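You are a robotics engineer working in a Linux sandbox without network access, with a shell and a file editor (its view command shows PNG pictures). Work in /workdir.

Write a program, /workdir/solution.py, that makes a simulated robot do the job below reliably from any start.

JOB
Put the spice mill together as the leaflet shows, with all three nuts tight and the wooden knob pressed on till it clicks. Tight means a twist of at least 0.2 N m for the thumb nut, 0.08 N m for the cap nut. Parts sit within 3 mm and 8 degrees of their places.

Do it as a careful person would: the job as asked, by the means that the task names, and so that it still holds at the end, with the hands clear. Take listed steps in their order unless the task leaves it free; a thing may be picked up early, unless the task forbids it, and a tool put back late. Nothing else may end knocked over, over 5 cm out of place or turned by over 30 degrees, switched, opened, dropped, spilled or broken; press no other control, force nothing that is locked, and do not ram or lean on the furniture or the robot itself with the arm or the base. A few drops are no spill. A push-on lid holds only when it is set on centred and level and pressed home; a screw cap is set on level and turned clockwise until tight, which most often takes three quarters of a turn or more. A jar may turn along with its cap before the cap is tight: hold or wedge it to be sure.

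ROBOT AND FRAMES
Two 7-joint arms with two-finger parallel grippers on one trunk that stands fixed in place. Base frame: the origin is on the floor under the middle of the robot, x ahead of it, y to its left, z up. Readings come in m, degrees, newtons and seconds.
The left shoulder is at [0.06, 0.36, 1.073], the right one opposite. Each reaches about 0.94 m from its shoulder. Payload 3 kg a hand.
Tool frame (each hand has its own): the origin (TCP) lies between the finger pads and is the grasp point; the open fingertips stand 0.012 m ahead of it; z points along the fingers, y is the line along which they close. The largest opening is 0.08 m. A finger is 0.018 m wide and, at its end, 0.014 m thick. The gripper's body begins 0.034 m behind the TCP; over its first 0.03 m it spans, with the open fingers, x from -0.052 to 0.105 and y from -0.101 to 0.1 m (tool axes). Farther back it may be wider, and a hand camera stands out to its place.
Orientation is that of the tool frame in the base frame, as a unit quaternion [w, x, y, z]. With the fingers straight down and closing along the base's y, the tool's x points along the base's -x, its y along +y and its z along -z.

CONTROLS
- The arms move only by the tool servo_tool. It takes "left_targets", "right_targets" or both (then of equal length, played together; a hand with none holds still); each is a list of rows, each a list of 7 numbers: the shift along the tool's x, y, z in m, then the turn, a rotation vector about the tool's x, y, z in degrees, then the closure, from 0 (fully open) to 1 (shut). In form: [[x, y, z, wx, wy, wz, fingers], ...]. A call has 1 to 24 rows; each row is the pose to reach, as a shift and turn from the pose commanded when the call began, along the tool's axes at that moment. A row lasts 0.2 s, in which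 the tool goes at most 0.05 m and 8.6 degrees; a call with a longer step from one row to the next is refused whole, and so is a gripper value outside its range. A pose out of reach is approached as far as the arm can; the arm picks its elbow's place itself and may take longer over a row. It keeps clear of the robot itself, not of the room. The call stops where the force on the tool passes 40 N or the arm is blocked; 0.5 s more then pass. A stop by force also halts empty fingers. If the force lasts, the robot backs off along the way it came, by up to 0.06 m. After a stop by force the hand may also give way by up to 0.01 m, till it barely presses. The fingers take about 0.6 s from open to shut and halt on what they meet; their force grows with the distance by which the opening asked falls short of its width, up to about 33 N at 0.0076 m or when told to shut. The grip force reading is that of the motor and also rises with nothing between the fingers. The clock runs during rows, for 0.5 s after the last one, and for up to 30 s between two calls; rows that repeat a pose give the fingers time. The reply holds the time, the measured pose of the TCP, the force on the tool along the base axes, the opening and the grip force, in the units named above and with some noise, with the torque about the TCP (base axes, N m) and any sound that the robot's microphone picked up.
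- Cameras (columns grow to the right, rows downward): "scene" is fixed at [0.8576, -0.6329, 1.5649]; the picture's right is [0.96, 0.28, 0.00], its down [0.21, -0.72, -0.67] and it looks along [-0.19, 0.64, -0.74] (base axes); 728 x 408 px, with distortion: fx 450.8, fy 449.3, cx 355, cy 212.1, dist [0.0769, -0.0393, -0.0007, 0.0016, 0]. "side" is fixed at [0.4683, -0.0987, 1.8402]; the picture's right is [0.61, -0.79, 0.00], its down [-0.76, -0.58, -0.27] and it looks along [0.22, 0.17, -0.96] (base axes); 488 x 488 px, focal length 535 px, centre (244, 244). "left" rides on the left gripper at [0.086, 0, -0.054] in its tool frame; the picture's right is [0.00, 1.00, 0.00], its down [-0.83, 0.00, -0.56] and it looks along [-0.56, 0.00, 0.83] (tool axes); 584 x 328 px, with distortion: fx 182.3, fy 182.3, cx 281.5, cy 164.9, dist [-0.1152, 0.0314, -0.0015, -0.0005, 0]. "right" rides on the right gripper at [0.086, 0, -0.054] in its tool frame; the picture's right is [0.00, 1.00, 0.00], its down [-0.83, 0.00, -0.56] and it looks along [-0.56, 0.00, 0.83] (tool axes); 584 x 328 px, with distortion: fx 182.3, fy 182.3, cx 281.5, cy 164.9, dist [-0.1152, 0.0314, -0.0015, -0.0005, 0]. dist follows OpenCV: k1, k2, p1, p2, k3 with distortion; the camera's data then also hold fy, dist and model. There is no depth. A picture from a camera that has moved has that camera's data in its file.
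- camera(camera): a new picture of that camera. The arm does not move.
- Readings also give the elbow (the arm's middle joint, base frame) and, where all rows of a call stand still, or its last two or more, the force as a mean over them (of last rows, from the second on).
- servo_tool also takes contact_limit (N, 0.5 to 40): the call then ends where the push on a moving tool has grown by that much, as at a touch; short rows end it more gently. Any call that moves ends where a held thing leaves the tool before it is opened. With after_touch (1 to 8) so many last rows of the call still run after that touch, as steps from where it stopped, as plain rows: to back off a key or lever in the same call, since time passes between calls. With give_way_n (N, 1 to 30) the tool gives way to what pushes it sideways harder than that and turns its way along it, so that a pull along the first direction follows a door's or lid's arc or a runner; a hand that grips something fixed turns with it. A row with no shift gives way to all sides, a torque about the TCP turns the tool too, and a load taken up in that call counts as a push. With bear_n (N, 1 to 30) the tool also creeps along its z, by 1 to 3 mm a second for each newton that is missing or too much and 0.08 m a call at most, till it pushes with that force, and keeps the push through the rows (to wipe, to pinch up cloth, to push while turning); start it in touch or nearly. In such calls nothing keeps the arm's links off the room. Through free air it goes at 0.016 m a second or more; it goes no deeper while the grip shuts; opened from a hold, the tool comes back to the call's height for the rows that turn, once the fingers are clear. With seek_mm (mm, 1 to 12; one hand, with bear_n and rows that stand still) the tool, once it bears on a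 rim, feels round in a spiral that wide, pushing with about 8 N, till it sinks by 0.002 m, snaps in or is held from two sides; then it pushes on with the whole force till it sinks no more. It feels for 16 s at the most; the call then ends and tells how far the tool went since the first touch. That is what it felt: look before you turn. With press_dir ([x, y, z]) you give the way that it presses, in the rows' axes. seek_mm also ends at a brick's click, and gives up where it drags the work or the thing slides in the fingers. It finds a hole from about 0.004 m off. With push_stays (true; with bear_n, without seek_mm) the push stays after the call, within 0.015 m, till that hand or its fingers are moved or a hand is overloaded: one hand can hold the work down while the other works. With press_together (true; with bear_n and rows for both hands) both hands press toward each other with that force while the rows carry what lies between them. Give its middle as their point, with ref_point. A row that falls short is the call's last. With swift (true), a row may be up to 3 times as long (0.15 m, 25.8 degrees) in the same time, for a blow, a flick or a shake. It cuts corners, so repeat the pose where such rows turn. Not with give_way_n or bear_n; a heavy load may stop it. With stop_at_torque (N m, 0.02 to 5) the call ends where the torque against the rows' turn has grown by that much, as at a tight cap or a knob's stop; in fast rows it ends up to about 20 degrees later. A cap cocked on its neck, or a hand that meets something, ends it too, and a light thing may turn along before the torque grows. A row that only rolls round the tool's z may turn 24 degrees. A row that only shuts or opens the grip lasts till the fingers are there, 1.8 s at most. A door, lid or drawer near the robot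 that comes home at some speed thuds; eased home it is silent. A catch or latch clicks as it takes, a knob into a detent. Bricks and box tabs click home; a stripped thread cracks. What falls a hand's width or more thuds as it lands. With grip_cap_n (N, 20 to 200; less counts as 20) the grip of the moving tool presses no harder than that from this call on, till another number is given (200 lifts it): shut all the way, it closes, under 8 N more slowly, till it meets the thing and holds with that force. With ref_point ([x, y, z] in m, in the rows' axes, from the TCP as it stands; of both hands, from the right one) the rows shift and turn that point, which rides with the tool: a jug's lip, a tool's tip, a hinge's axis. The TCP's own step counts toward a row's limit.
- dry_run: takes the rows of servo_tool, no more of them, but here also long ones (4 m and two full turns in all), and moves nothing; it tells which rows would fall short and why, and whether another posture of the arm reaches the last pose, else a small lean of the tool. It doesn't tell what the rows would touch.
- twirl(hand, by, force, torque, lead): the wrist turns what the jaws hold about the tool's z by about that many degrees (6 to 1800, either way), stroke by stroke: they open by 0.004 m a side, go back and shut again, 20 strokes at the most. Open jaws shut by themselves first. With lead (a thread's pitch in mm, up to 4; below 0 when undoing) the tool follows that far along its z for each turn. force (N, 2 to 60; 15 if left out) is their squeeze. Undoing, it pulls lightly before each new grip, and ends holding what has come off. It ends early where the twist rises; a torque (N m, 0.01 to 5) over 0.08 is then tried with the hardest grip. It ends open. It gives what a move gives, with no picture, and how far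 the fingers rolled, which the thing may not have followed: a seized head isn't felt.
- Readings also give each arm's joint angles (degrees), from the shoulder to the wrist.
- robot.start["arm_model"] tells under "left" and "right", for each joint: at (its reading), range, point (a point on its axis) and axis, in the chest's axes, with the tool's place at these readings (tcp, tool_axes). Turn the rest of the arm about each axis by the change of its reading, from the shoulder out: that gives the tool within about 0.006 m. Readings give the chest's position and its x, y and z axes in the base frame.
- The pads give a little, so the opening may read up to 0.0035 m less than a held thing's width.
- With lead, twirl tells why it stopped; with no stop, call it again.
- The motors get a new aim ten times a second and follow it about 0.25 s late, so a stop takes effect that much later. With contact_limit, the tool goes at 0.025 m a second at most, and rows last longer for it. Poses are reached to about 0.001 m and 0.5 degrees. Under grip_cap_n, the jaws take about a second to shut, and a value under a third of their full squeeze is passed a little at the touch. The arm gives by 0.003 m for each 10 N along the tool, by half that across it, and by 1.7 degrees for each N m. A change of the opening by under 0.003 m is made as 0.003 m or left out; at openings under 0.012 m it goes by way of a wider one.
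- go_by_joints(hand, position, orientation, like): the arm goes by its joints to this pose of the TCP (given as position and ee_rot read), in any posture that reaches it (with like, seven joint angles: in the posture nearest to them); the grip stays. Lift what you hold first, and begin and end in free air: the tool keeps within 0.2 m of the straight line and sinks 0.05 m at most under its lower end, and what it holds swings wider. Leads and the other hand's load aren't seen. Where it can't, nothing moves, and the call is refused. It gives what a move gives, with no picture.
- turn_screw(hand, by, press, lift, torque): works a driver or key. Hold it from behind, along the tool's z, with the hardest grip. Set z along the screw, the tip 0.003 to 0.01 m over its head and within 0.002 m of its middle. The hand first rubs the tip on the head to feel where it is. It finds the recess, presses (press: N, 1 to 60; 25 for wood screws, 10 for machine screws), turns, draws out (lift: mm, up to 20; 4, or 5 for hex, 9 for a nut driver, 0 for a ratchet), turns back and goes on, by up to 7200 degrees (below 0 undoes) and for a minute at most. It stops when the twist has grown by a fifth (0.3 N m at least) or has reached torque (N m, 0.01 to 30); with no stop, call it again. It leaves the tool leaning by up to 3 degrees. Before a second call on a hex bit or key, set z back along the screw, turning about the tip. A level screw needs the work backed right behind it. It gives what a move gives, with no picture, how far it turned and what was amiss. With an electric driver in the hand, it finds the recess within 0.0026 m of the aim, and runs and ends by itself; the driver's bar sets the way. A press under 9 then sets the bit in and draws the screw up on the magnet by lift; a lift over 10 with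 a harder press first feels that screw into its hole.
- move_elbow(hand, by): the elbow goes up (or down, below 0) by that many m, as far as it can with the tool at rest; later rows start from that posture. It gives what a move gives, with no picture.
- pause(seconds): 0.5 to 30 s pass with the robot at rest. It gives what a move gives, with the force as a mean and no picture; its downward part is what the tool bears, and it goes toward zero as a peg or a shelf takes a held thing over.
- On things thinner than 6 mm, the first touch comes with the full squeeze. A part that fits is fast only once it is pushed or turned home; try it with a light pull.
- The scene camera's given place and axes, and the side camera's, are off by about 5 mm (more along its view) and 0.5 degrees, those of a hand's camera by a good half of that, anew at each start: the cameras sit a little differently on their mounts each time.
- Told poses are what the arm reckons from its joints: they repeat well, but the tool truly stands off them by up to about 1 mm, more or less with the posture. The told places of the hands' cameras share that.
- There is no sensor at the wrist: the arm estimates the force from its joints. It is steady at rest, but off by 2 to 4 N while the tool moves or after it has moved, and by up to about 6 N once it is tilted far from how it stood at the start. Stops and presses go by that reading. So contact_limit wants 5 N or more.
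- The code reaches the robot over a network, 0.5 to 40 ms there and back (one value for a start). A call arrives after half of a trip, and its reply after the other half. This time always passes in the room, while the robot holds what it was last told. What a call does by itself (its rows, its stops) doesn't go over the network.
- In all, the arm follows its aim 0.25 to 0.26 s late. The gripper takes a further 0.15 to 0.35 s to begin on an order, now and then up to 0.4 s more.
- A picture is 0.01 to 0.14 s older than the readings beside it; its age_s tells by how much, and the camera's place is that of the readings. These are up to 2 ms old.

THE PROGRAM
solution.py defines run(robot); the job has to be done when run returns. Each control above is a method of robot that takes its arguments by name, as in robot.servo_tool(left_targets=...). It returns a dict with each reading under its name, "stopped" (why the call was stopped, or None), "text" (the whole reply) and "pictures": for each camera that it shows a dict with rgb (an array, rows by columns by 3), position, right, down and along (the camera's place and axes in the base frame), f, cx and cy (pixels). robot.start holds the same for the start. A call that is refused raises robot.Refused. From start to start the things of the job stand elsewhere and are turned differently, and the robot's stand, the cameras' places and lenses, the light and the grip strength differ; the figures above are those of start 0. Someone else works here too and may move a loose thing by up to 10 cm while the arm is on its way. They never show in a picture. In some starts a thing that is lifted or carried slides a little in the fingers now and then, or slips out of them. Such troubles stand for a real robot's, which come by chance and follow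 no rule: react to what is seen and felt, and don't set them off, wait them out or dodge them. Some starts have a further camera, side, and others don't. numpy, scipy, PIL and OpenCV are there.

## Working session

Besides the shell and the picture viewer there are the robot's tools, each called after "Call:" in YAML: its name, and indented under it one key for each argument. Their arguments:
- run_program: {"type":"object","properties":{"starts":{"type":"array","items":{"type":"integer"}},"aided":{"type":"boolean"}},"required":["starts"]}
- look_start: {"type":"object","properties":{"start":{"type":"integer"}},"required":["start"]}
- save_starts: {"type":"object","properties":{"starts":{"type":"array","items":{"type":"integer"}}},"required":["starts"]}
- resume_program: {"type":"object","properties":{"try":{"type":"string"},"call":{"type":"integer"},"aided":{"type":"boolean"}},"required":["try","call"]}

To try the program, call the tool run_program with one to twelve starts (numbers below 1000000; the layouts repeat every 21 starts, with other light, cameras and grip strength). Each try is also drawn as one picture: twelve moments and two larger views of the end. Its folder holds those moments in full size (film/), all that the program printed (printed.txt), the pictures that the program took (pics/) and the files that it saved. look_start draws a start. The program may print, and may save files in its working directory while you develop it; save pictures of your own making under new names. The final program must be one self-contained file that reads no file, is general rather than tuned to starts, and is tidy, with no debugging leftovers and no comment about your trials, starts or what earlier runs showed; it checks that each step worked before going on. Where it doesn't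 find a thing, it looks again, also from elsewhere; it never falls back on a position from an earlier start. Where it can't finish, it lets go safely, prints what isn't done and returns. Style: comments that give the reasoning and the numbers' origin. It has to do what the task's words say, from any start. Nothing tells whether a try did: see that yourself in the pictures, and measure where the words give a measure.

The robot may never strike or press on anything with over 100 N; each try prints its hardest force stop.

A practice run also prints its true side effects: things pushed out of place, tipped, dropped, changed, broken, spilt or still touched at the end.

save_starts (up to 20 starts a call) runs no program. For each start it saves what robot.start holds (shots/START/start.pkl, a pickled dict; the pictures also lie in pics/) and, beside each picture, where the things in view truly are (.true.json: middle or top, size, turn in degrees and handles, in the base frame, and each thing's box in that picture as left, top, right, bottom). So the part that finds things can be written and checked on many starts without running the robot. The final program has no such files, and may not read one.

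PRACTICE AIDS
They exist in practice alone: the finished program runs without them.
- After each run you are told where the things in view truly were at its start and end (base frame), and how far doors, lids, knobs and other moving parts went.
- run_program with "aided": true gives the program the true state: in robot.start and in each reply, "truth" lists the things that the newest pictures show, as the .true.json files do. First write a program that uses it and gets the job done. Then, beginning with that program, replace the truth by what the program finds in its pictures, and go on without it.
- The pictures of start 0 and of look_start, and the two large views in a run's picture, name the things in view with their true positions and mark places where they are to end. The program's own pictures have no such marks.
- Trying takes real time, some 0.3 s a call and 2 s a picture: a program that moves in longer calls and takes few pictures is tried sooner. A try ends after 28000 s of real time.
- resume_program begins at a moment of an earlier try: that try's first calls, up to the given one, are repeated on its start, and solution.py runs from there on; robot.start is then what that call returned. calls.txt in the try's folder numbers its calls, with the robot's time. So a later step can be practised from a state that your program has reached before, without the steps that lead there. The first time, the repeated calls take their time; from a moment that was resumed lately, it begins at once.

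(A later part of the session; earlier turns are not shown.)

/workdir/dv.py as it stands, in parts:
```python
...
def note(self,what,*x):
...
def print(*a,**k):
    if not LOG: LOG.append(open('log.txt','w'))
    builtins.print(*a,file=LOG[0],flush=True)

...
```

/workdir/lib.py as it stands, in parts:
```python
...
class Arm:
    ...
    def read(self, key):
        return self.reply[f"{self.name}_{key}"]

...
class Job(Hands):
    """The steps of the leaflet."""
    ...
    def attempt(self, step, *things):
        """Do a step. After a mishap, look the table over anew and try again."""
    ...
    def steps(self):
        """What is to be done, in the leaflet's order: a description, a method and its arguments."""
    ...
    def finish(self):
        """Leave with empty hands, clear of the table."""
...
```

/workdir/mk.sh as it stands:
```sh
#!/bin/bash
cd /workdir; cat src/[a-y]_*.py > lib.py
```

View /workdir/a.png

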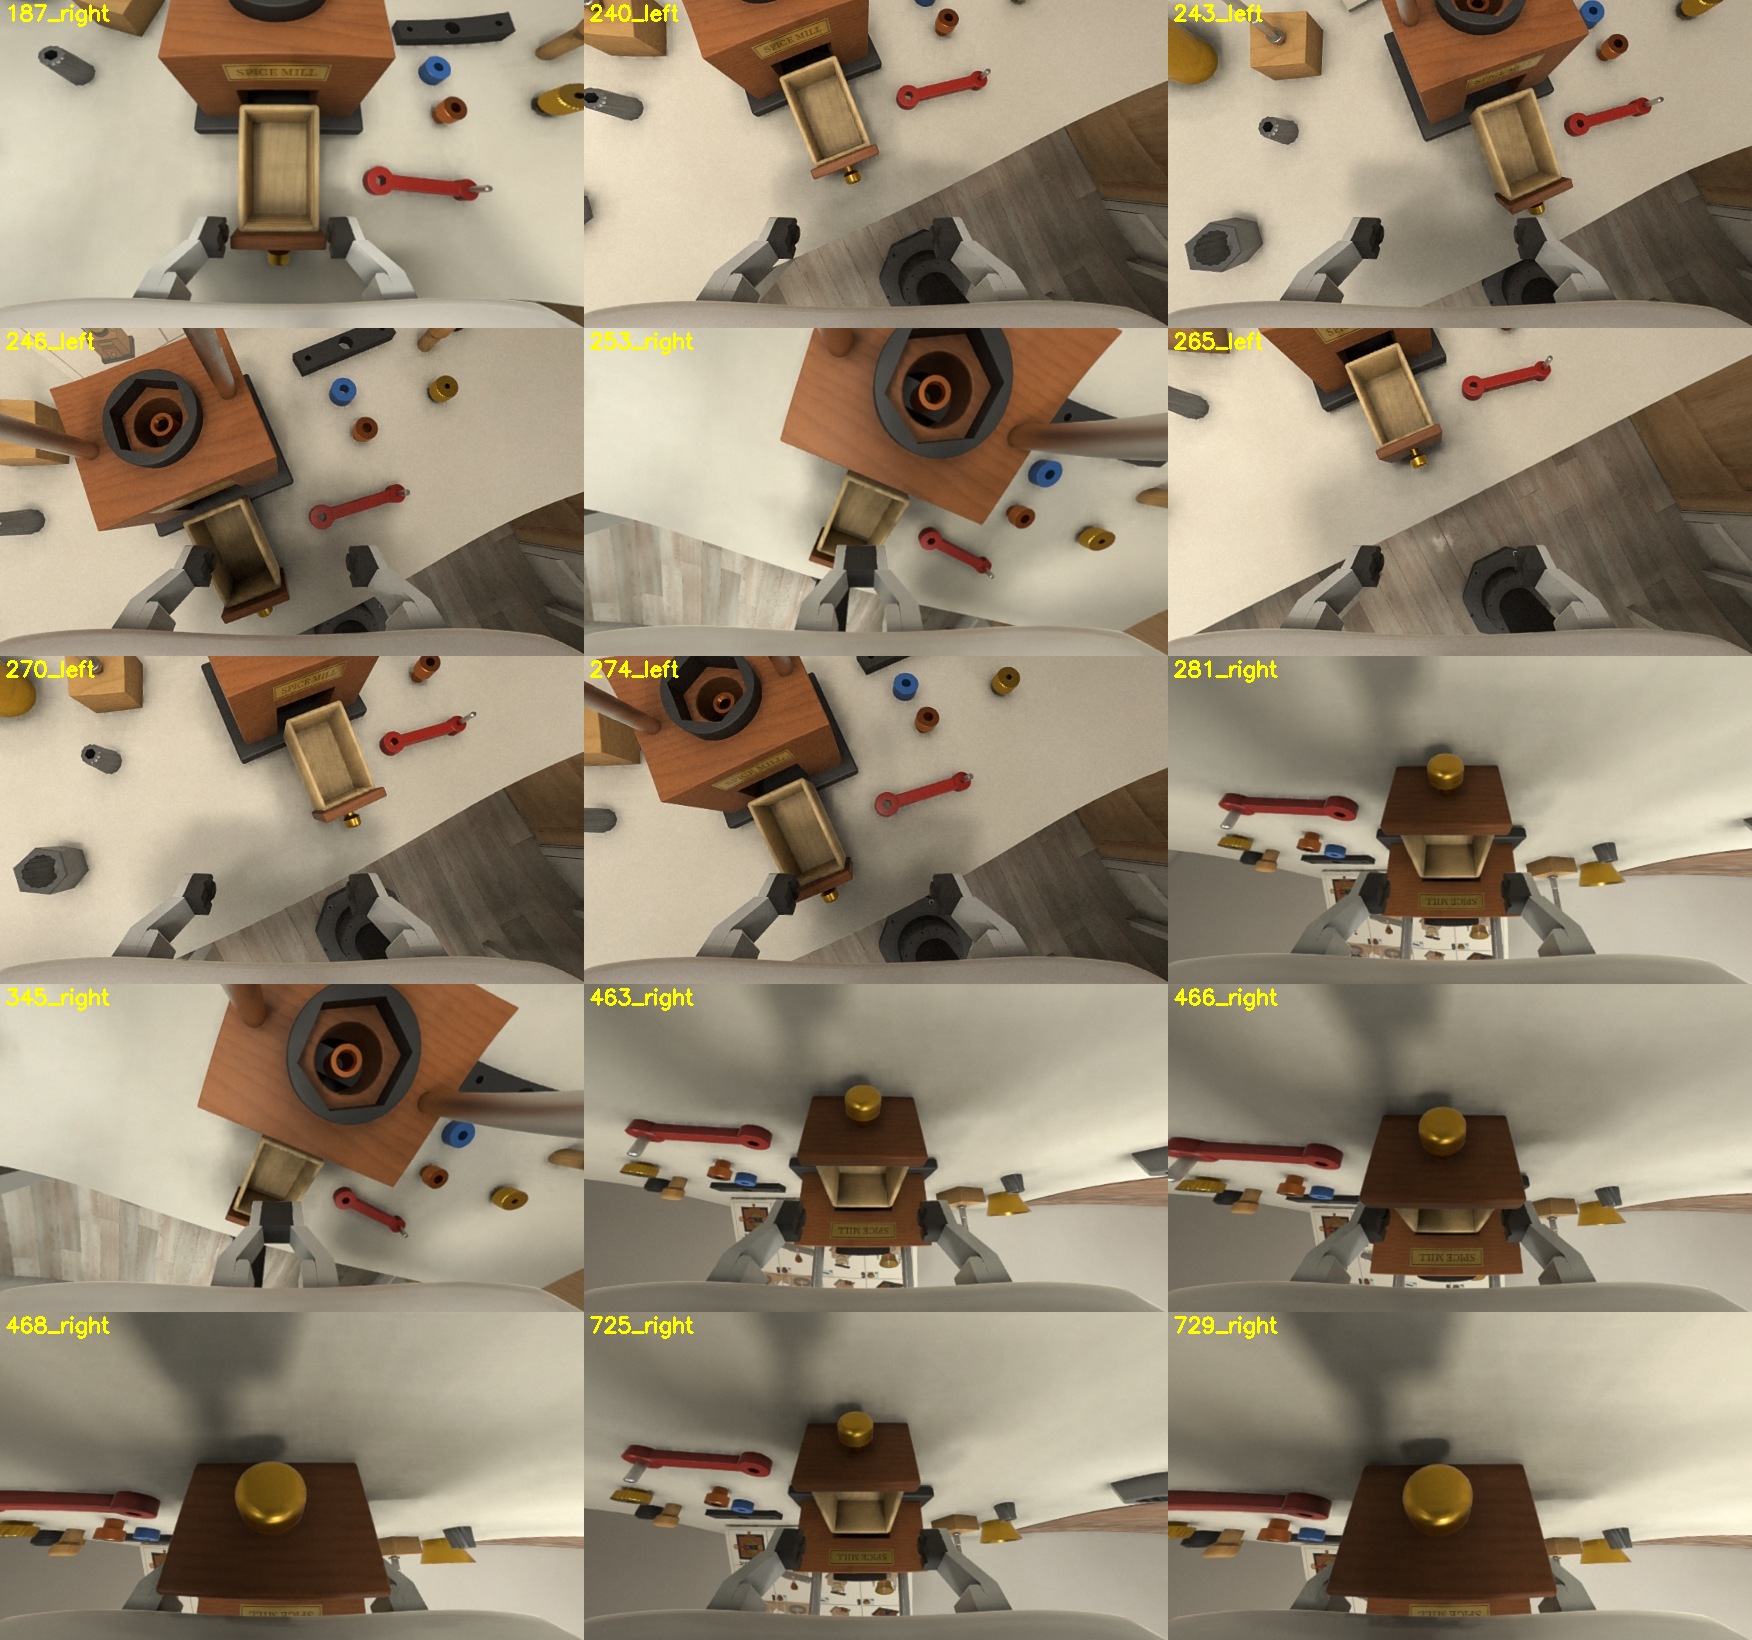

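```bash
cd /workdir && for s in 1024 1027 1031; do echo == $s; grep -n -B14 -m1 "pause" runs/052_start$s/calls.txt | cut -d- -f2- | tr '\n' ';'; echo; done; grep -n "^def fit" -A32 src/c_view.py | head -120
```

```text
== 1024
92 124.7 s camera;93 126.6 s servo_tool;94 126.6 s camera;95 128.3 s servo_tool;96 128.4 s camera;97 129.2 s servo_tool;98 129.9 s servo_tool;99 131.8 s servo_tool;100 133.3 s servo_tool;101 133.5 s dry_run;102 135.9 s servo_tool;103 137.8 s servo_tool;104 138.6 s servo_tool;105 139.5 s servo_tool;106:106 140.6 s pause;
== 1027
91 129.4 s servo_tool;92 129.5 s camera;93 131.3 s servo_tool;94 131.3 s camera;95 132.9 s servo_tool;96 133.0 s camera;97 133.8 s servo_tool;98 135.4 s servo_tool;99 136.9 s servo_tool;100 137.2 s dry_run;101 139.4 s servo_tool;102 140.8 s servo_tool;103 141.6 s servo_tool;104 142.6 s servo_tool;105:105 143.6 s pause;
== 1031
165 241.8 s servo_tool;166 241.8 s camera;167 243.4 s servo_tool;168 243.4 s camera;169 244.2 s servo_tool;170 245.1 s servo_tool;171 246.6 s servo_tool;172 247.2 s dry_run;173 248.6 s servo_tool;174 249.5 s servo_tool;175 252.4 s servo_tool;176 254.9 s servo_tool;177 255.8 s servo_tool;178 256.7 s servo_tool;179:179 257.7 s pause;
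134:def fit(views, shape, pose, freedoms, hiding=()):
135-    """Fit shape to the edges in views, starting from pose.
136-
137-    Each freedom is first searched on a grid as far as its reach, then all are refined together.
138-    Returns the pose and the share of the expected edges that were found within a pixel of it.
139-    """
140-    def linear(traces):
141-        return [np.stack([t.shift(displaced(pose, freedoms, 0.1 * e)) / 0.1 for e in np.eye(len(freedoms))], 1) for t in traces]
142-
143-    def trace(span):
144-        return [t for t in (Trace(v, shape, pose, span, hiding) for v in views) if len(t.points) > 5]
145-
146-    reach = np.array([f[2] for f in freedoms], float)
147-    traces = trace(3)
148-    if traces and reach.any():
149-        rates = np.max([np.percentile(abs(j), 90, axis=0) for j in linear(traces)], axis=0)
150-        traces = trace(min(30, int(np.linalg.norm(rates * reach)) + 2))
151-        # One grid step moves the edges by about a pixel.
152-        axes = [np.linspace(-r, r, 2 * min(int(np.ceil(r * rate)), 10) + 1) for r, rate in zip(reach, rates)]
153-        grid = np.array(list(itertools.product(*axes)))
154-        score = sum(np.concatenate([t.support(part @ j.T) for part in np.array_split(grid, len(grid) // 500 + 1)])
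155-                    for t, j in zip(traces, linear(traces)))
156-        pose = displaced(pose, freedoms, grid[np.argmax(score)])
157-    quality = 0.0
158-    for spread in (1.5, 1.0, 0.8):
159-        traces = trace(3)
160-        if not traces:
161-            return pose, 0.0
162-        slopes = np.vstack(linear(traces))
163-        found, weight = (np.concatenate(c) for c in zip(*(t.peaks(spread) for t in traces)))
164-        amounts = np.zeros(len(freedoms))
165-        for _ in range(6):
166-            w = weight / (1 + ((found - slopes @ amounts) / (0.5 * spread)) ** 2)
--
173:def fit_best(view, shape, guesses, freedoms, hiding=()):
174-    """The best of the fits from several guesses. Faint edges, such as a hexagon's, are matched only from close by."""
175-    return max((fit([view], shape, guess, freedoms, hiding) for guess in guesses), key=lambda found: found[1])
176-
177-
178:def fit_mount(views, mount, shape, pose, spreads):
179-    """Where a hand's camera truly sits, from views of one standing shape; edges are sought within each of spreads in turn.
180-
181-    Returns the mount (the true camera in the told camera's axes), the shape's pose and the share of edges found.
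182-    """
183-    for view in views:
184-        view.camera = view.told @ mount
185-
186-    def moved(amounts):
187-        step = Pose(amounts[:3], Rotation.from_rotvec(amounts[3:6], degrees=True).as_matrix())
188-        return mount @ step, displaced(pose, on_top(0, 0), amounts[6:])
189-
190-    for spread in spreads:
191-        traces = [Trace(view, shape, pose, int(2 * spread) + 2) for view in views]
192-        traces = [trace for trace in traces if len(trace.points) > 5]
193-        found, weight = (np.concatenate(c) for c in zip(*(t.peaks(spread) for t in traces)))
194-
195-        def misses(amounts):
196-            camera, place = moved(amounts)
197-            return weight * (np.concatenate([t.shift(place, t.view.told @ camera) for t in traces]) - found)
198-
199-        best = least_squares(misses, np.zeros(9), loss="cauchy", f_scale=0.5 * spread)
200-        mount, pose = moved(best.x)
201-        for view in views:
202-            view.camera = view.told @ mount
203-    return mount, pose, float(((abs(best.fun) < 1) * np.minimum(1, 3 * weight)).mean())
```

```bash
cd /workdir && cat y1.py; echo ----; cat y5.py; echo ----; cat dv.py
```

```text
main=run
import os
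START=int(os.getcwd().split('start')[-1]) if 'start' in os.getcwd() else -1
def run(robot):
    AIDED[0]='truth' in robot.start
    print('cwd',os.getcwd())
    try: main(robot)
    except Exception: print(traceback.format_exc())
    builtins.print(open('log.txt').read().splitlines()[-1][:300], '| mishaps', open('log.txt').read().count('MISHAP'))
----

import os
START=int(os.getcwd().split('start')[-1]) if 'start' in os.getcwd() else -1
RNG=np.random.default_rng(START); DROP=set()
class GiveUp(BaseException): pass
_pick=Hands.pick
def pick(self,part,plan):
    ok=_pick(self,part,plan)
    if ok and part.name in DROP and not self.over_seat.__func__(self,type('P',(),dict(entry=part.entry,pose=plan.arm.pose@plan.arm.held,shape=part.shape,seat=part.seat))):
        DROP.discard(part.name); arm=plan.arm
        up=arm.pose.shifted(Z*(RNG.uniform(40,150)+(40 if part.name=='shaft' else 0)))
        while stretch(arm.shoulder,up)>690: up=up.shifted(-5*heading(bearing(up.p-arm.shoulder)))
        up=up.shifted((np.clip(up.p,[650,-300,0],[850,400,2000])-up.p))
        arm.move(arm.pose.shifted(Z*(up.p[2]-arm.pose.p[2]))); cloud=self.cloud(part)
        while self.clearance(arm,up,cloud)<20 and up.p[2]<1050: up=up.shifted(Z*10)
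        self.go(arm,up)
        for _ in range(40):
            tilt=180-up.lean; spin=RNG.choice([-1,1])*RNG.uniform(25,70); end=up.turned(up.R[:,1],spin)
            step=heading(RNG.uniform(0,360))*RNG.uniform(3,14)
            if strain(arm,end)<8 and min(self.clearance(arm,end.shifted(step*k),cloud) for k in (0,2,5))>15: break
        else: end=up; step=step*0
        arm.move(end); arm.closure=0.0
        arm.play([end.shifted(step*k) for k in range(1,6)]); arm.fingers(0)
        print('DROPPED',part.name,'from',end.p.round(),round(spin)); raise Mishap('forced drop')
    return ok
Hands.pick=pick
_survey=Eyes.survey
def survey(self):
    if self.setbacks>LIMIT: raise GiveUp()
    _survey(self)
Eyes.survey=survey; LIMIT=3
def try_fetch(job,part):
    plan=job.fetch(part,(job.case.pose@job.seat_of(part)).shifted(Z*part.short))
    job.set_down(plan.arm,part.taken_from); part.pose=Pose.upright(part.pose.p,part.pose.yaw)
def run(robot):
    AIDED[0]='truth' in robot.start; job=Job(robot); out=[]
    job.attempt(job.draw_case)
    others=[n for n,p in job.parts.items() if p.holds and n not in('shaft','drawer')]
    for name in (['drawer'] if RNG.random()<0.4 else [])+['shaft']+list(RNG.choice(others,NDROP,replace=False)):
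        part=job.parts[name]; DROP.add(name); t0=max(a.reply['t'] for a in job.arms); print('=====',name)
        try:
            if name=='shaft': ok=job.attempt(job.mount,part)
            elif name=='drawer': ok=job.attempt(job.slide_in,part) and job.attempt(job.push_home,part)
            else: ok=job.attempt(lambda:try_fetch(job,part))
        except GiveUp: ok=False
        except Exception: print(traceback.format_exc()); ok=False
        out.append(f"{name}:{'ok' if ok else 'FAIL'}{job.setbacks}"); print('RESULT',out[-1]); DROP.clear()
        if not ok:
            job.setbacks=0; job.finish()
            part.pose=part.pose or job.case.pose@part.seat; part.astray=False; part.seated=True
    job.finish(); builtins.print(' '.join(out))
NDROP=4
----

# ---------- dev harness ----------
import json, pickle, time, traceback
NAMES={'mill case':('case',(0,0,0)),'spice drawer':('drawer',(0,-28,0)),'mill shaft':('shaft',(0,0,0)),'cone burr':('cone',(0,0,0)),'ring burr':('ring',(0,0,0)),
 'brass hopper':('hopper',(0,0,0)),'iron bridge':('bridge',(0,0,0)),'bronze bush':('bush',(0,0,0)),'spacer ring':('spacer',(0,0,0)),'crank arm':('crank',(-42,0,0)),
 'thumb nut':('thumb nut',(0,0,0)),'cap nut':('cap nut',(0,0,0)),'wooden knob':('knob',(0,0,0)),'shaft holder':('holder',(0,0,0)),'mill leaflet':('leaflet',(0,0,0))}
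ORDER=['drawer','shaft','cone','ring','hopper','bridge','bush','thumb nut','second thumb nut','spacer','crank','cap nut','knob']
def truth(*rs):
    T={}; seen=set()
    for r in rs:
      for t in r.get('truth') or []:
        k=(t['name'],tuple(t['centre']))
        if t['name'] in NAMES and k not in seen:
            seen.add(k); n,off=NAMES[t['name']]
            P=Pose.upright([t['centre'][0]*1000,t['centre'][1]*1000,t['foot_top_z'][0]*1000],t['yaw'])@Pose(off); P.tilt=t['tilt']; P.top=t['foot_top_z'][1]*1000; P.raw=t
            T['second '+n if n in T and n=='thumb nut' else n]=P
    return T
def show(P): return f"{P.p.round(1)} yaw {P.yaw:.1f} lean {P.lean:.1f}"
def keep(v,name):
    pickle.dump({k:(dict(p=x.p,R=x.R) if isinstance(x,Pose) else x) for k,x in v.__dict__.items() if k not in('smooth','cache','tones')}|{'rgb':v.rgb.astype(np.uint8)},open(name+'.pkl','wb'))
def loadv(name):
    d=pickle.load(open(name if name.endswith('.pkl') else name+'.pkl','rb')); v=View.__new__(View)
    for k,x in d.items(): setattr(v,k,Pose(x['p'],x['R']) if isinstance(x,dict) else x)
    v.rgb=v.rgb.astype(np.float32); v.smooth=cv2.GaussianBlur(v.rgb,(0,0),0.6); return v
def overlay(v,items,name,s=3):
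    im=cv2.resize(v.rgb.astype(np.uint8),None,fx=s,fy=s,interpolation=cv2.INTER_CUBIC)
    for sh,pose in items:
        t=Trace(v,sh,pose,3,[i for i in items if i[0] is not sh])
        if len(t.points)==0: continue
        f,w=t.peaks(1.0)
        for (a,b),k in zip((t.pixels+0.5)*s-0.5,w*(abs(f)<1)): cv2.circle(im,(int(round(a)),int(round(b))),1,(0,255,0) if k>0.2 else (255,0,255),-1)
    cv2.imwrite(name+'.png',im[...,::-1])
Arm.squeeze=property(lambda a:a.read("grasp_force")); Arm.force=property(lambda a:np.array(a.reply.get(f"{a.name}_mean force",a.read("wrist_force"))))
def state(a):
    r=a.reply; stop=(r['stopped'] or '').split(':',1)[-1][:50]
    extra={k:v for k,v in r.items() if not k.startswith(('left_','right_','chest','stop')) and k not in('t','text','pictures','truth','arm_model') and 'allow a turn' not in k}
    return f"t={r['t']:.0f} p={a.pose.p.round(1)} F={a.force.round(1)} Mz={a.read('moment')[2]:.2f} w={a.width:.1f} g={a.squeeze} {stop} {extra or ''}"
COUNT=[0]; TRUE={}
def err(job,p,pose):
    G=min((TRUE[k] for k in TRUE if k.endswith(p.name.replace('second ',''))),key=lambda G:flat(G.p-pose.p),default=None)
    return '' if G is None else f"[err {flat(G.p-pose.p):.1f} {wrap(pose.yaw-G.yaw,p.period) if p.period>10 else 0:.0f}d tilt {G.tilt}]"
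def err2(p,pose):
    c=pose((p.shape.low+p.shape.high)/2); G=min((TRUE[k] for k in TRUE if k.endswith(p.name.replace('second ',''))),key=lambda G:flat(G.p-c),default=None)
    return '' if G is None else f"[err {(c-np.array(G.raw['centre'])*1000).round(1)} tilt {G.tilt}]"
def note(self,what,*x):
    COUNT[0]+=1; n=COUNT[0]
    if what=='plan':
        p,q=x; print(f"plan {p.name} at {show(p.pose)}:",q and f"{q.arm.name} cost {q.cost:.1f} tilt {180-(p.pose@q.grip).lean:.0f}->{180-(q.goal@q.grip).lean:.0f} wind {q.arm.winding(p.pose@q.grip):.0f}->{q.arm.winding(q.goal@q.grip):.0f} goal {show(q.goal)} t={max(a.reply['t'] for a in self.arms):.0f}")
    elif what=='confirm':
        v,p,pose,q=x; print(f"  #{n} confirm {p.name} moved {(pose.p-p.pose.p)[:2].round(1)} {wrap(pose.yaw-p.pose.yaw):.1f} lean {pose.lean:.0f} q {q:.2f}"); v.meta=(p.name,pose.p,pose.R,p.pose.p,p.pose.R); keep(v,f"v{n:03d}_confirm_{p.name}")
    elif what=='sight':
        v,a,pose,q,slid,sq=x; p0=a.pose@a.held; print(f"  #{n} sight {a.load.name} moved {(pose.p-p0.p).round(1)} {wrap(pose.yaw-p0.yaw):.1f} q {q:.2f} | slid {(slid.p-p0.p).round(1)} q {sq:.2f} w={a.width:.1f}")
        v.meta=(a.load.name,p0.p,p0.R,self.case.pose.p,self.case.pose.R); keep(v,f"v{n:03d}_sight_{a.load.name}")
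    elif what=='mount':
        a,case,q=x; print('mount',a.name,a.mount.p.round(2),Rotation.from_matrix(a.mount.R).as_rotvec(degrees=True).round(2),show(case),round(q,2))
    elif what=='survey':
        for i,v in enumerate(x[0]): keep(v,f"v{n:03d}_sv{i}")
        TRUE.clear(); TRUE.update(alltruth(self.robot,'left','scene','side')); print(f"#{n} survey t={max(a.reply['t'] for a in self.arms):.0f} cpu={time.process_time():.0f}",{k:(*P.p.round().astype(int).tolist(),P.tilt) for k,P in TRUE.items() if P.tilt>5 and k!='leaflet'})
        pickle.dump({k:(P.p,P.R,P.raw) for k,P in TRUE.items()},open(f"v{n:03d}_truth.pkl",'wb'))
    elif what=='found':
        p,m,pose=x; print(f"  found {p.name} {m:.2f}",pose and show(pose)+err(self,p,pose))
    elif what=='examined':
        p,m,pose,V=x; TRUE.update(alltruth(self.robot,self.working[0].name)); print(f"  #{n} examined {p.name} {m:.2f}",pose and show(pose)+err2(p,pose))
        for i,v in enumerate(V): v.meta=(p.name,*((pose.p,pose.R) if pose else ())); keep(v,f"v{n:03d}_ex{i}")
    elif what=='inspect':
        v,p,pose,high,q=x; print(f"  #{n} inspect {p.name} high {high:.1f} lean {pose.lean:.0f} q {q:.2f}"); v.meta=(p.name,pose.p,pose.R); keep(v,f"v{n:03d}_inspect_{p.name}")
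    elif what=='mishap':
        print('MISHAP',repr(x[0]),[state(a) for a in self.working]); 
        if not isinstance(x[0],(Mishap,self.robot.Refused)): print(traceback.format_exc())
        for a in self.working:
            keep(a.look(),f"v{n:03d}_mishap_{a.name}")
            if a.load: tell(self,a.load.name,cams=(a.name,'scene','side'))
    elif what=='done':
        print('DONE',x[0][0],f"t={max(a.reply['t'] for a in self.arms):.0f}")
        if AIDED[0]: tell(self,x[0][2].name if len(x[0])>2 else 'case',*(('shaft','cone') if 'crank' in x[0][0] and 'turn' in x[0][0] else ()),cams=('scene',))
        if AIDED[0] and (self.parts['thumb nut'].turned or 'tighten' in x[0][0]):
            T=alltruth(self.robot,'scene'); Y_=lambda a,b: round(wrap(T[a].yaw-T[b].yaw)) if a in T and b in T else None
            print('    REL',x[0][0],'| nuts',sorted((round(T[k].p[1]),Y_(k,'case')) for k in T if 'thumb' in k and 'case' in T),'| cap-shaft',Y_('cap nut','shaft'),'crank-shaft',Y_('crank','shaft'))
        hook(self,x[0])
    else:
        print(' ',what,*[state(i) if isinstance(i,Arm) else i.name if isinstance(i,Part) else show(i) if isinstance(i,Pose) else np.round(i,2) if isinstance(i,(float,np.ndarray)) else i for i in x])
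Bench.note=note; AIDED=[False]
def hook(job,step): pass
def alltruth(robot,*cams):
    rs=[]
    for c in cams or ('scene','side'):
        try: rs.append(robot.camera(camera=c))
        except robot.Refused: pass
    return truth(*rs)
def tell(job,*names,cams=()):
    T=alltruth(job.robot,*cams)
    for n in names:
        for m in T:
            if m.endswith(n.replace('second ','')):
                P=T[m]; C=T.get('case',job.case.pose); print('    truth',m,P.p.round(1),'tilt',P.tilt,'| in case',(C.inverse()@P).p.round(1),round(wrap(P.yaw-C.yaw)))
    return T

_servo=Arm.servo
def servo(self,rows,**o):
    ok=_servo(self,rows,**o); r=self.reply
    if self.short or 'passed' in str(r['stopped']) or 'blocked' in str(r['stopped']) or 'thud' in str(r.get('heard')):
        print('  !!',self.name,'<'.join(f.name for f in traceback.extract_stack()[-7:-1][::-1]),state(self),self.read('joint angles'))
    return ok
Arm.servo=servo
import builtins
LOG=[]
def print(*a,**k):
    if not LOG: LOG.append(open('log.txt','w'))
    builtins.print(*a,file=LOG[0],flush=True)

_unwind=Arm.unwind
def unwind(self,goal):
    real=self.robot
    class Spy:
        Refused=real.Refused
        def go_by_joints(s,**k):
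            try: return real.go_by_joints(**k)
            except real.Refused as e: print('  REFUSED',str(e)[:300]); raise
    self.robot=Spy()
    try: return _unwind(self,goal)
    finally: self.robot=real
Arm.unwind=unwind
```

```bash
cd /workdir && cat > y9.py <<'EOF'

def run(robot):
    AIDED[0]='truth' in robot.start; job=Job(robot)
    for step in list(job.steps())[:NSTEPS]:
        if not job.attempt(*step[1:]): break
        job.note("done",step)
    job.finish(); builtins.print('mishaps', open('log.txt').read().count('MISHAP'))
NSTEPS=2
EOF
./mk.sh && cat lib.py dv.py y9.py > solution.py
```

```text
(no output)
```

Call:
run_program:
  starts: [1024,1027]
  aided: true

```text
start 1024: the program ran to its end; ended at 282 s after 210 calls; force stops 0; side effects: none; picture: runs/053_start1024/film.png
truly, at the start (base frame, m): mill case middle [0.79, 0.061, 0.82], turned -60.0 degrees; spice drawer middle [0.703, 0.255, 0.761], turned -120.0 degrees; mill shaft middle [0.849, 0.224, 0.813], turned -89.0 degrees; cone burr middle [0.759, 0.364, 0.752], turned -101.0 degrees; ring burr middle [0.682, 0.372, 0.75], turned -124.0 degrees; brass hopper middle [0.86, 0.39, 0.761], turned -82.0 degrees; iron bridge middle [0.848, -0.149, 0.745], turned -83.0 degrees; bronze bush middle [0.679, -0.092, 0.75], turned -62.0 degrees; spacer ring middle [0.714, -0.151, 0.746], turned -99.0 degrees; crank arm middle [0.602, -0.118, 0.753], turned -76.0 degrees; thumb nut middle [0.713, -0.269, 0.748], turned -113.0 degrees; thumb nut middle [0.781, -0.218, 0.748], turned -71.0 degrees; cap nut middle [0.896, -0.272, 0.751], turned -60.0 degrees; wooden knob middle [0.659, -0.159, 0.757], turned -102.0 degrees; shaft holder middle [0.849, 0.224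, 0.753], turned -89.0 degrees
truly, at the end (base frame, m): mill case middle [0.754, 0.071, 0.82], turned -61.0 degrees; spice drawer middle [0.721, 0.053, 0.775], turned -61.0 degrees; mill shaft middle [0.849, 0.224, 0.813], turned -89.0 degrees; cone burr middle [0.759, 0.364, 0.752], turned -101.0 degrees; ring burr middle [0.682, 0.372, 0.75], turned -124.0 degrees; brass hopper middle [0.86, 0.39, 0.761], turned -82.0 degrees; iron bridge middle [0.848, -0.149, 0.745], turned -83.0 degrees; bronze bush middle [0.679, -0.092, 0.75], turned -62.0 degrees; spacer ring middle [0.714, -0.151, 0.746], turned -99.0 degrees; crank arm middle [0.602, -0.118, 0.753], turned -76.0 degrees; thumb nut middle [0.713, -0.269, 0.748], turned -113.0 degrees; thumb nut middle [0.781, -0.218, 0.748], turned -71.0 degrees; cap nut middle [0.896, -0.272, 0.751], turned -60.0 degrees; wooden knob middle [0.659, -0.159, 0.757], turned -102.0 degrees; star knob middle [0.67, 0.695, 0.751], turned -90.0 degrees
mishaps 1

start 1027: the program ran to its end; ended at 278 s after 212 calls; force stops 0; side effects: none; picture: runs/053_start1027/film.png
truly, at the start (base frame, m): mill case middle [0.793, 0.077, 0.82], turned -60.0 degrees; spice drawer middle [0.705, 0.232, 0.761], turned -89.0 degrees; mill shaft middle [0.83, 0.222, 0.813], turned -88.0 degrees; cone burr middle [0.793, 0.285, 0.752], turned -82.0 degrees; ring burr middle [0.691, 0.317, 0.75], turned -123.0 degrees; brass hopper middle [0.939, 0.329, 0.761], turned -64.0 degrees; iron bridge middle [0.83, -0.116, 0.745], turned -97.0 degrees; bronze bush middle [0.732, -0.053, 0.75], turned -96.0 degrees; spacer ring middle [0.762, -0.181, 0.746], turned -89.0 degrees; crank arm middle [0.643,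 -0.096, 0.753], turned -84.0 degrees; thumb nut middle [0.713, -0.108, 0.748], turned -84.0 degrees; thumb nut middle [0.765, -0.266, 0.748], turned -62.0 degrees; cap nut middle [0.78, -0.317, 0.751], turned -113.0 degrees; wooden knob middle [0.591, -0.236, 0.757], turned -66.0 degrees; shaft holder middle [0.83, 0.222, 0.753], turned -88.0 degrees
truly, at the end (base frame, m): mill case middle [0.76, 0.09, 0.82], turned -60.0 degrees; spice drawer middle [0.729, 0.071, 0.775], turned -60.0 degrees; mill shaft middle [0.83, 0.222, 0.813], turned -88.0 degrees; cone burr middle [0.793, 0.285, 0.752], turned -82.0 degrees; ring burr middle [0.691, 0.317, 0.75], turned -123.0 degrees; brass hopper middle [0.939, 0.329, 0.761], turned -64.0 degrees; iron bridge middle [0.83, -0.116, 0.745], turned -97.0 degrees; bronze bush middle [0.732, -0.053, 0.75], turned -96.0 degrees; spacer ring middle [0.762, -0.181, 0.746], turned -89.0 degrees; crank arm middle [0.643, -0.096, 0.753], turned -84.0 degrees; thumb nut middle [0.713, -0.108, 0.748], turned -84.0 degrees; thumb nut middle [0.765, -0.266, 0.748], turned -62.0 degrees; cap nut middle [0.78, -0.317, 0.751], turned -113.0 degrees; wooden knob middle [0.591, -0.236, 0.757], turned -66.0 degrees; star knob middle [0.67, 0.695, 0.751], turned -90.0 degrees
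mishaps 1
```

```bash
cd /workdir && for s in 1024 1027; do grep -v "^  found\|^mount" runs/053_start$s/log.txt | cut -c1-420 | sed -n 1,32p; echo; done
```

```text
#1 survey t=42 cpu=1 {}
  way case left 56 0.67 0.67
  draw t=64 p=[ 609.7  429.6 1091.4] F=[ 2.7 -0.2 -1.8] Mz=-0.04 w=80.0 g=0.2   [-36.65  13.34   0.  ] 0 [-45.4 -44.   30.7] yaw 90.0 lean 125.0
  case [ 1.78 -0.15  0.  ] -0.32 0.72
  drawn t=116 p=[693.   90.1 772.9] F=[ 0.3  2.9 -2.1] Mz=-0.07 w=56.5 g=0.1   [-36.65  13.34   0.  ] [-37.73  11.11   2.2 ]
  case [-1.88 -0.82  0.  ] -1.07 0.95
DONE bring the case within reach t=122
    truth case [754.  71. 740.] tilt 0 | in case [0. 0. 0.] 0
plan drawer at [678.4 269.8 740. ] yaw -119.9 lean 0.0: left cost 6.8 tilt 35->35 wind -30->29 goal [695.9  39.3 754. ] yaw -61.3 lean 0.0 t=122
  #26 confirm drawer moved [-0.4 -1.8] 0.4 lean 0 q 0.82
  #27 confirm drawer moved [-0.1 -0.1] -0.2 lean 0 q 0.77
  #28 confirm drawer moved [-0.1  0.8] -0.2 lean 0 q 0.68
  grasped t=133 p=[674.  270.8 770. ] F=[3.8 0.4 1.2] Mz=0.00 w=59.7 g=25.1   59
  !! left <genexpr><play<<genexpr><move<follow<go t=139 p=[643.9 106.5 974.9] F=[-0.7  3.1 -0.9] Mz=-0.13 w=59.7 g=25.5  {'left hand out of reach, approached as far as the arm can': 'row 7 (row 7: joint 5, 6 at its end (1 is at the shoulder); short by 0.009 m and 2.0 degrees)'} [64.2, 40.5, -49.3, 88.0, -162.6, -32.9, 24.5]
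  unwind t=139 p=[643.9 106.5 974.9] F=[-0.7  3.1 -0.9] Mz=-0.13 w=59.7 g=25.5  {'left hand out of reach, approached as far as the arm can': 'row 7 (row 7: joint 5, 6 at its end (1 is at the shoulder); short by 0.009 m and 2.0 degrees)'} [-22.8, 47.1, 22.9, 100.8, -140.4, -8.6, -78.4]
  !! left <genexpr><play<<genexpr><move<follow<go t=139 p=[644.  107.3 976.1] F=[-0.4  3.4 -1.3] Mz=-0.16 w=59.7 g=25.0  {'left hand out of reach, approached as far as the arm can': 'row 1 (row 1: joint 5, 6 at its end (1 is at the shoulder); short by 0.022 m and 0.0 degrees)'} [64.2, 40.4, -49.4, 88.0, -162.6, -33.0, 24.4]
  REFUSED it found no way there; nothing moved
  REFUSED it found no way there; nothing moved
  unwound t=139 p=[644.  107.3 976.1] F=[-0.4  3.4 -1.3] Mz=-0.16 w=59.7 g=25.0  {'left hand out of reach, approached as far as the arm can': 'row 1 (row 1: joint 5, 6 at its end (1 is at the shoulder); short by 0.022 m and 0.0 degrees)'} [64.2, 40.4, -49.4, 88.0, -162.6, -33.0, 24.4]
  !! left <genexpr><play<<genexpr><move<follow<go t=140 p=[642.6 105.  975.9] F=[-0.8  3.8 -1.6] Mz=-0.15 w=59.7 g=24.9  {'left hand out of reach, approached as far as the arm can': 'row 1 (row 1: joint 5, 6 at its end (1 is at the shoulder); short by 0.021 m and 4.0 degrees)'} [65.2, 40.6, -50.1, 88.4, -162.6, -32.6, 25.4]
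MISHAP Mishap('the left arm fell short') ["t=140 p=[642.6 105.  975.9] F=[-0.8  3.8 -1.6] Mz=-0.15 w=59.7 g=24.9  {'left hand out of reach, approached as far as the arm can': 'row 1 (row 1: joint 5, 6 at its end (1 is at the shoulder); short by 0.021 m and 4.0 degrees)'}"]
    truth drawer [647.2 104.6 946. ] tilt 1 | in case [-81.1 -77.1 206. ] -22
setback: the left arm fell short
  unwind t=151 p=[674.  270.6 818.6] F=[2.7 1.8 0.2] Mz=-0.15 w=65.7 g=0.0   [-22.2, 43.6, 21.5, 102.8, -135.5, -10.4, -81.8]
  unwound t=159 p=[ 609.4  430.  1090.1] F=[ 2.6  1.3 -2.1] Mz=0.06 w=65.7 g=0.1   [-9.7, 0.1, 2.5, 115.6, -0.1, 64.0, -117.3]
#35 survey t=192 cpu=21 {}
  #51 examined drawer 0.73 [677.9 268.5 740. ] yaw -119.1 lean 0.0[err [ 1.  -0.5  0.5] tilt 0]
plan drawer at [677.9 268.5 740. ] yaw -119.1 lean 0.0: left cost 19.0 tilt 35->35 wind -29->29 goal [696.2  39.6 754. ] yaw -60.9 lean 0.0 t=216
  unwind t=237 p=[658.3 207.3 819.2] F=[ 0.5  4.6 -1.2] Mz=-0.14 w=74.7 g=0.0   [23.2, 35.9, -7.8, 130.9, 2.3, -24.5, -173.5]
  unwound t=244 p=[ 674.   270.6 1070.4] F=[1.9 1.7 1. ] Mz=-0.08 w=74.7 g=0.1   [-75.9, 15.5, 84.2, 129.2, -3.9, 17.1, -202.4]
  #56 confirm drawer moved [ 0.2 -0.2] 0.3 lean 0 q 0.80
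  #57 confirm drawer moved [-0.4  0.2] -0.2 lean 0 q 0.77

#1 survey t=42 cpu=1 {}
  way case left 56 0.65 0.65
  draw t=65 p=[ 611.2  430.7 1089.9] F=[ 0.8  0.  -0.2] Mz=0.00 w=79.9 g=0.1   [-33.83  12.31   0.  ] 0 [-45.4 -46.   30.7] yaw 90.0 lean 130.0
  case [ 0.52 -0.32  0.  ] 0.11 0.85
  drawn t=115 p=[695.8 105.6 773.2] F=[1.8 0.  0.6] Mz=0.00 w=56.4 g=0.1   [-33.83  12.31   0.  ] [-34.58  12.87   2.5 ]
  case [-0.88  1.97  0.  ] -0.39 0.94
DONE bring the case within reach t=121
    truth case [760.  90. 740.] tilt 0 | in case [0. 0. 0.] 0
plan drawer at [676.1 232.1 740. ] yaw -88.9 lean 0.0: left cost 4.1 tilt 35->35 wind 1->30 goal [702.1  58.  754. ] yaw -60.2 lean 0.0 t=121
  #26 confirm drawer moved [-0.2 -0. ] 0.1 lean 0 q 0.64
  #27 confirm drawer moved [0.2 0.1] -0.4 lean 0 q 0.74
  #28 confirm drawer moved [ 0.1 -0.6] 0.2 lean 0 q 0.67
  grasped t=132 p=[671.6 231.2 769.7] F=[-0.4 -0.1  1.1] Mz=0.05 w=59.7 g=23.0   59
  !! left <genexpr><play<<genexpr><move<follow<go t=137 p=[657.6 158.6 974.4] F=[1.1 1.4 0.8] Mz=-0.20 w=59.7 g=23.1  {'left hand out of reach, approached as far as the arm can': 'row 4 (row 4: joint 5, 6 at its end (1 is at the shoulder); short by 0.023 m and 3.0 degrees)'} [59.6, 39.7, -49.0, 89.1, -163.9, -32.9, 25.6]
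  unwind t=137 p=[657.6 158.6 974.4] F=[1.1 1.4 0.8] Mz=-0.20 w=59.7 g=23.1  {'left hand out of reach, approached as far as the arm can': 'row 4 (row 4: joint 5, 6 at its end (1 is at the shoulder); short by 0.023 m and 3.0 degrees)'} [17.1, 39.1, -11.5, 106.8, -123.8, -0.4, -44.6]
  !! left <genexpr><play<<genexpr><move<follow<go t=138 p=[657.8 159.2 976.5] F=[ 0.4  0.7 -0.2] Mz=-0.17 w=59.7 g=23.2  {'left hand out of reach, approached as far as the arm can': 'row 1 (row 1: joint 5, 6 at its end (1 is at the shoulder); short by 0.023 m and 0.0 degrees)'} [59.6, 39.5, -49.0, 89.0, -163.9, -33.1, 25.5]
  REFUSED it found no way there; nothing moved
  REFUSED it found no way there; nothing moved
  unwound t=138 p=[657.8 159.2 976.5] F=[ 0.4  0.7 -0.2] Mz=-0.17 w=59.7 g=23.2  {'left hand out of reach, approached as far as the arm can': 'row 1 (row 1: joint 5, 6 at its end (1 is at the shoulder); short by 0.023 m and 0.0 degrees)'} [59.6, 39.5, -49.0, 89.0, -163.9, -33.1, 25.5]
  !! left <genexpr><play<<genexpr><move<follow<go t=139 p=[655.8 155.6 976. ] F=[1.1 1.1 0.3] Mz=-0.17 w=59.7 g=23.2  {'left hand out of reach, approached as far as the arm can': 'row 1 (row 1: joint 5, 6 at its end (1 is at the shoulder); short by 0.02 m and 3.0 degrees)'} [60.8, 39.7, -49.8, 89.3, -163.8, -32.8, 26.6]
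MISHAP Mishap('the left arm fell short') ["t=139 p=[655.8 155.6 976. ] F=[1.1 1.1 0.3] Mz=-0.17 w=59.7 g=23.2  {'left hand out of reach, approached as far as the arm can': 'row 1 (row 1: joint 5, 6 at its end (1 is at the shoulder); short by 0.02 m and 3.0 degrees)'}"]
    truth drawer [661.6 156.2 946. ] tilt 1 | in case [-106.5  -52.1  206. ] -18
setback: the left arm fell short
  unwind t=150 p=[671.4 231.6 819.3] F=[ 0.5 -0.1 -0.7] Mz=-0.32 w=65.6 g=0.1   [28.9, 39.5, -22.8, 102.6, -140.7, -7.6, -21.4]
  unwound t=156 p=[ 610.2  430.8 1090.3] F=[ 1.6  1.1 -1.2] Mz=-0.16 w=65.6 g=0.2   [-7.2, 0.3, -0.1, 115.3, -0.1, 64.2, -117.4]
#35 survey t=191 cpu=20 {}
  #51 examined drawer 0.76 [676.5 231.4 740. ] yaw -88.8 lean 0.0[err [ 0.2 -0.   0.5] tilt 0]
plan drawer at [676.5 231.4 740. ] yaw -88.8 lean 0.0: right cost 4.6 tilt 45->45 wind 1->30 goal [702.6  57.5 754. ] yaw -60.3 lean 0.0 t=213
  #54 confirm drawer moved [0.9 0.5] -0.3 lean 0 q 0.73
  #55 confirm drawer moved [-0.6 -0.5] 0.4 lean 0 q 0.77
  #56 confirm drawer moved [-0.1  0.1] -0.3 lean 0 q 0.68
  grasped t=249 p=[672.  231.4 769.9] F=[-3.5  2.3 -0.2] Mz=-0.08 w=59.7 g=22.7   59
```

```bash
cd /workdir; cat sim.py | head -80; grep -n "class Shape" -A75 src/a_geom.py | grep -n "def depth" -A12
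```

```text
# offline kinematic sim: real planning and sequencing, perfect-ish perception
import sys,types,glob,time,pickle,traceback,os
os.environ['OMP_NUM_THREADS']='1'; os.environ['OPENBLAS_NUM_THREADS']='1'
exec(open('lib.py').read())
LAY=pickle.load(open('layouts.pkl','rb')); LF=pickle.load(open('leaflets.pkl','rb'))
START=pickle.load(open('shots/0/start.pkl','rb')); START={k:v for k,v in START.items() if k!='pictures'}
PARTS=make_parts()
def show(P): return f"({P.p[0]:.0f},{P.p[1]:.0f}) y{P.yaw:.0f}"+(f" lean{P.lean:.0f}" if P.lean>5 else '')
def foot(n,P): return P(PARTS[n].shape.skin[::3])[:,:2]
def gapto(W,n,P):
    oth=np.vstack([foot(m,Q) for m,Q in W.items() if m!=n and m!='shaft'])
    return cKDTree(oth).query(foot(n,P))[0].min()
def layout(s,rng):
    if s<21:
        L=LAY[s]; W={n:Pose.upright([v[0],v[1],TABLE],v[2]) for n,v in L.items()}
        W.setdefault('holder',W['shaft']); W['leaflet']=Pose(*LF.get(s,LF[6]))
    else:
        W={'leaflet':Pose(*LF[rng.choice(list(LF))])}
        for n in ['case','shaft','drawer','hopper','bridge','crank','ring','cone','bush','spacer','thumb nut','second thumb nut','cap nut','knob']:
            a=np.array([LAY[k][n] for k in LAY]); m='holder' if n=='shaft' else n
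            for k in range(3000):
                v=rng.uniform(a.min(0),a.max(0)); P=Pose.upright([v[0],v[1],TABLE],v[2])
                if n=='case' and gapto(W,m,P)>8 or gapto(W,m,P)>22-k/200: break
            W[m]=P
    W['shaft']=W['holder'].shifted(Z*7); return W
class Refused(Exception): pass
class Robot:
    Refused=Refused
    def __init__(self,W,log):
        self.start=START; self.W=W; self.log=log; self.P={}; self.w={'left':80,'right':80}; self.att={}; self.t=0; self.hits=set()
        for n in self.w:
            w,x,y,z=START[n+'_ee_rot']; self.P[n]=Pose(np.array(START[n+'_position'])*1000,Rotation.from_quat([x,y,z,w]).as_matrix())
    def reply(self,**k):
        r={'stopped':None,'t':self.t,'heard':'snap',**k}
        for n,P in self.P.items():
            x,y,z,w=Rotation.from_matrix(P.R).as_quat()
            r.update({n+'_position':P.p/1000,n+'_ee_rot':[w,x,y,z],n+'_gripper_width':self.w[n]/1000,n+'_joint angles':[0,20,0,90,0,50,0]})
        return r
    def servo_tool(self,left_targets=None,right_targets=None,**o):
        n='left' if left_targets else 'right'; rows=left_targets or right_targets; P0=self.P[n]; sh=np.array([60,360*(1 if n=='left' else -1),1073.])
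        self.t+=0.5+0.2*len(rows)
        for r in rows:
            P=P0@Pose(np.array(r[:3])*1000,Rotation.from_rotvec(r[3:6],degrees=True).as_matrix())
            if stretch(sh,P)>722: self.log.append(f'<short {traceback.extract_stack()[-7].name}>'); return self.reply(**{'out of reach':1})
            self.P[n]=P
        if n in self.att:
            m,H=self.att[n]; new=self.P[n]@H
            if m=='case': self.move_case(new)
            else: self.W[m]=new
        want=80*(1-rows[-1][6])
        if n in self.att and want>self.w[n]+1: self.drop(self.att.pop(n)[0]); self.w[n]=want
        elif n not in self.att:
            self.w[n]=want
            fn=[f.name for f in traceback.extract_stack()]
            if want<1 and 'fingers' in fn and ('pick' in fn or fn[-4]=='draw_case' or fn[-4]=='aim'):
                m=self.job.target if 'pick' in fn else 'case' if fn[-4]=='draw_case' else 'crank'
                self.att[n]=(m,self.P[n].inverse()@self.W[m]); self.w[n]=self.job.tw if 'pick' in fn else 30 if m=='case' else 5
        return self.reply()
    def move_case(self,new):
        new=Pose.upright([*new.p[:2],TABLE],new.yaw); self.W['case']=new
    def drop(self,m):
        P=self.W[m]; part=PARTS[m]
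        if m=='case': return
        if P(part.shape.points)[:,2].min()<TABLE+12 and not (m in('shaft','drawer') and P.p[2]>TABLE+5 and P.lean<5):
            best=max(((rest,k) for rest in part.rests for k in range(0,360,part.period)),key=lambda o:max((o[0].R[2]@turn(Z,o[1])*s)@P.R[2] for s in (1,-1)[:1+part.reversible]))[0]
            yaw=P.yaw if best.lean<5 else bearing(P.R[:,2])-bearing(best.R[:,2]) if best.lean<175 else 0
            self.W[m]=Pose.upright([*P(part.shape.middle)[:2],TABLE],yaw)@best
    def dry_run(self,**k): return {}
    def pause(self,seconds): return self.reply()
    def go_by_joints(self,hand,position,orientation,like=None):
        w,x,y,z=orientation; self.P[hand]=Pose(np.array(position)*1000,Rotation.from_quat([x,y,z,w]).as_matrix()); return self.reply()
    def twirl(self,hand,by,**k): return self.reply(**{'fingers rolled':2300,'stopped':'torque asked'})
class Sim(Job):
    def noisy(self,n,s=0.6,a=1.0):
        P=self.robot.W[n]; return P.shifted([*self.rng.normal(0,s,2),0]).turned(Z,self.rng.normal(0,a)*(PARTS[n].period>10))
    def note(self,what,*x):
        L=self.robot.log
        if what=='plan' and x[1] is None and self.verbose: L.append(f'[no plan {x[0].name} {show(x[0].pose)}]')
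        if what=='plan' and x[1] is not None and x[1].cost>11: L.append(f'[{x[0].name} cost {x[1].cost:.0f}]')
        if what=='mishap':
22:172-    def depth(self, points):
23-173-        out = np.full(points.shape[:-1], 1e6)
24-174-        for piece in self.pieces:
25-175-            out = np.maximum(out, -piece.depth(points)) if piece.cut else np.minimum(out, piece.depth(points))
26-176-        return out
27-177-
28-178-    @cached_property
29-179-    def corners(self):
30-180-        """For each added piece, points whose hull it is."""
31-181-        return [np.vstack([line for line, _ in piece.creases(self.step)]) for piece in self.pieces if not piece.cut]
32-182-
33-183-    @cached_property
34-184-    def walls(self):
```

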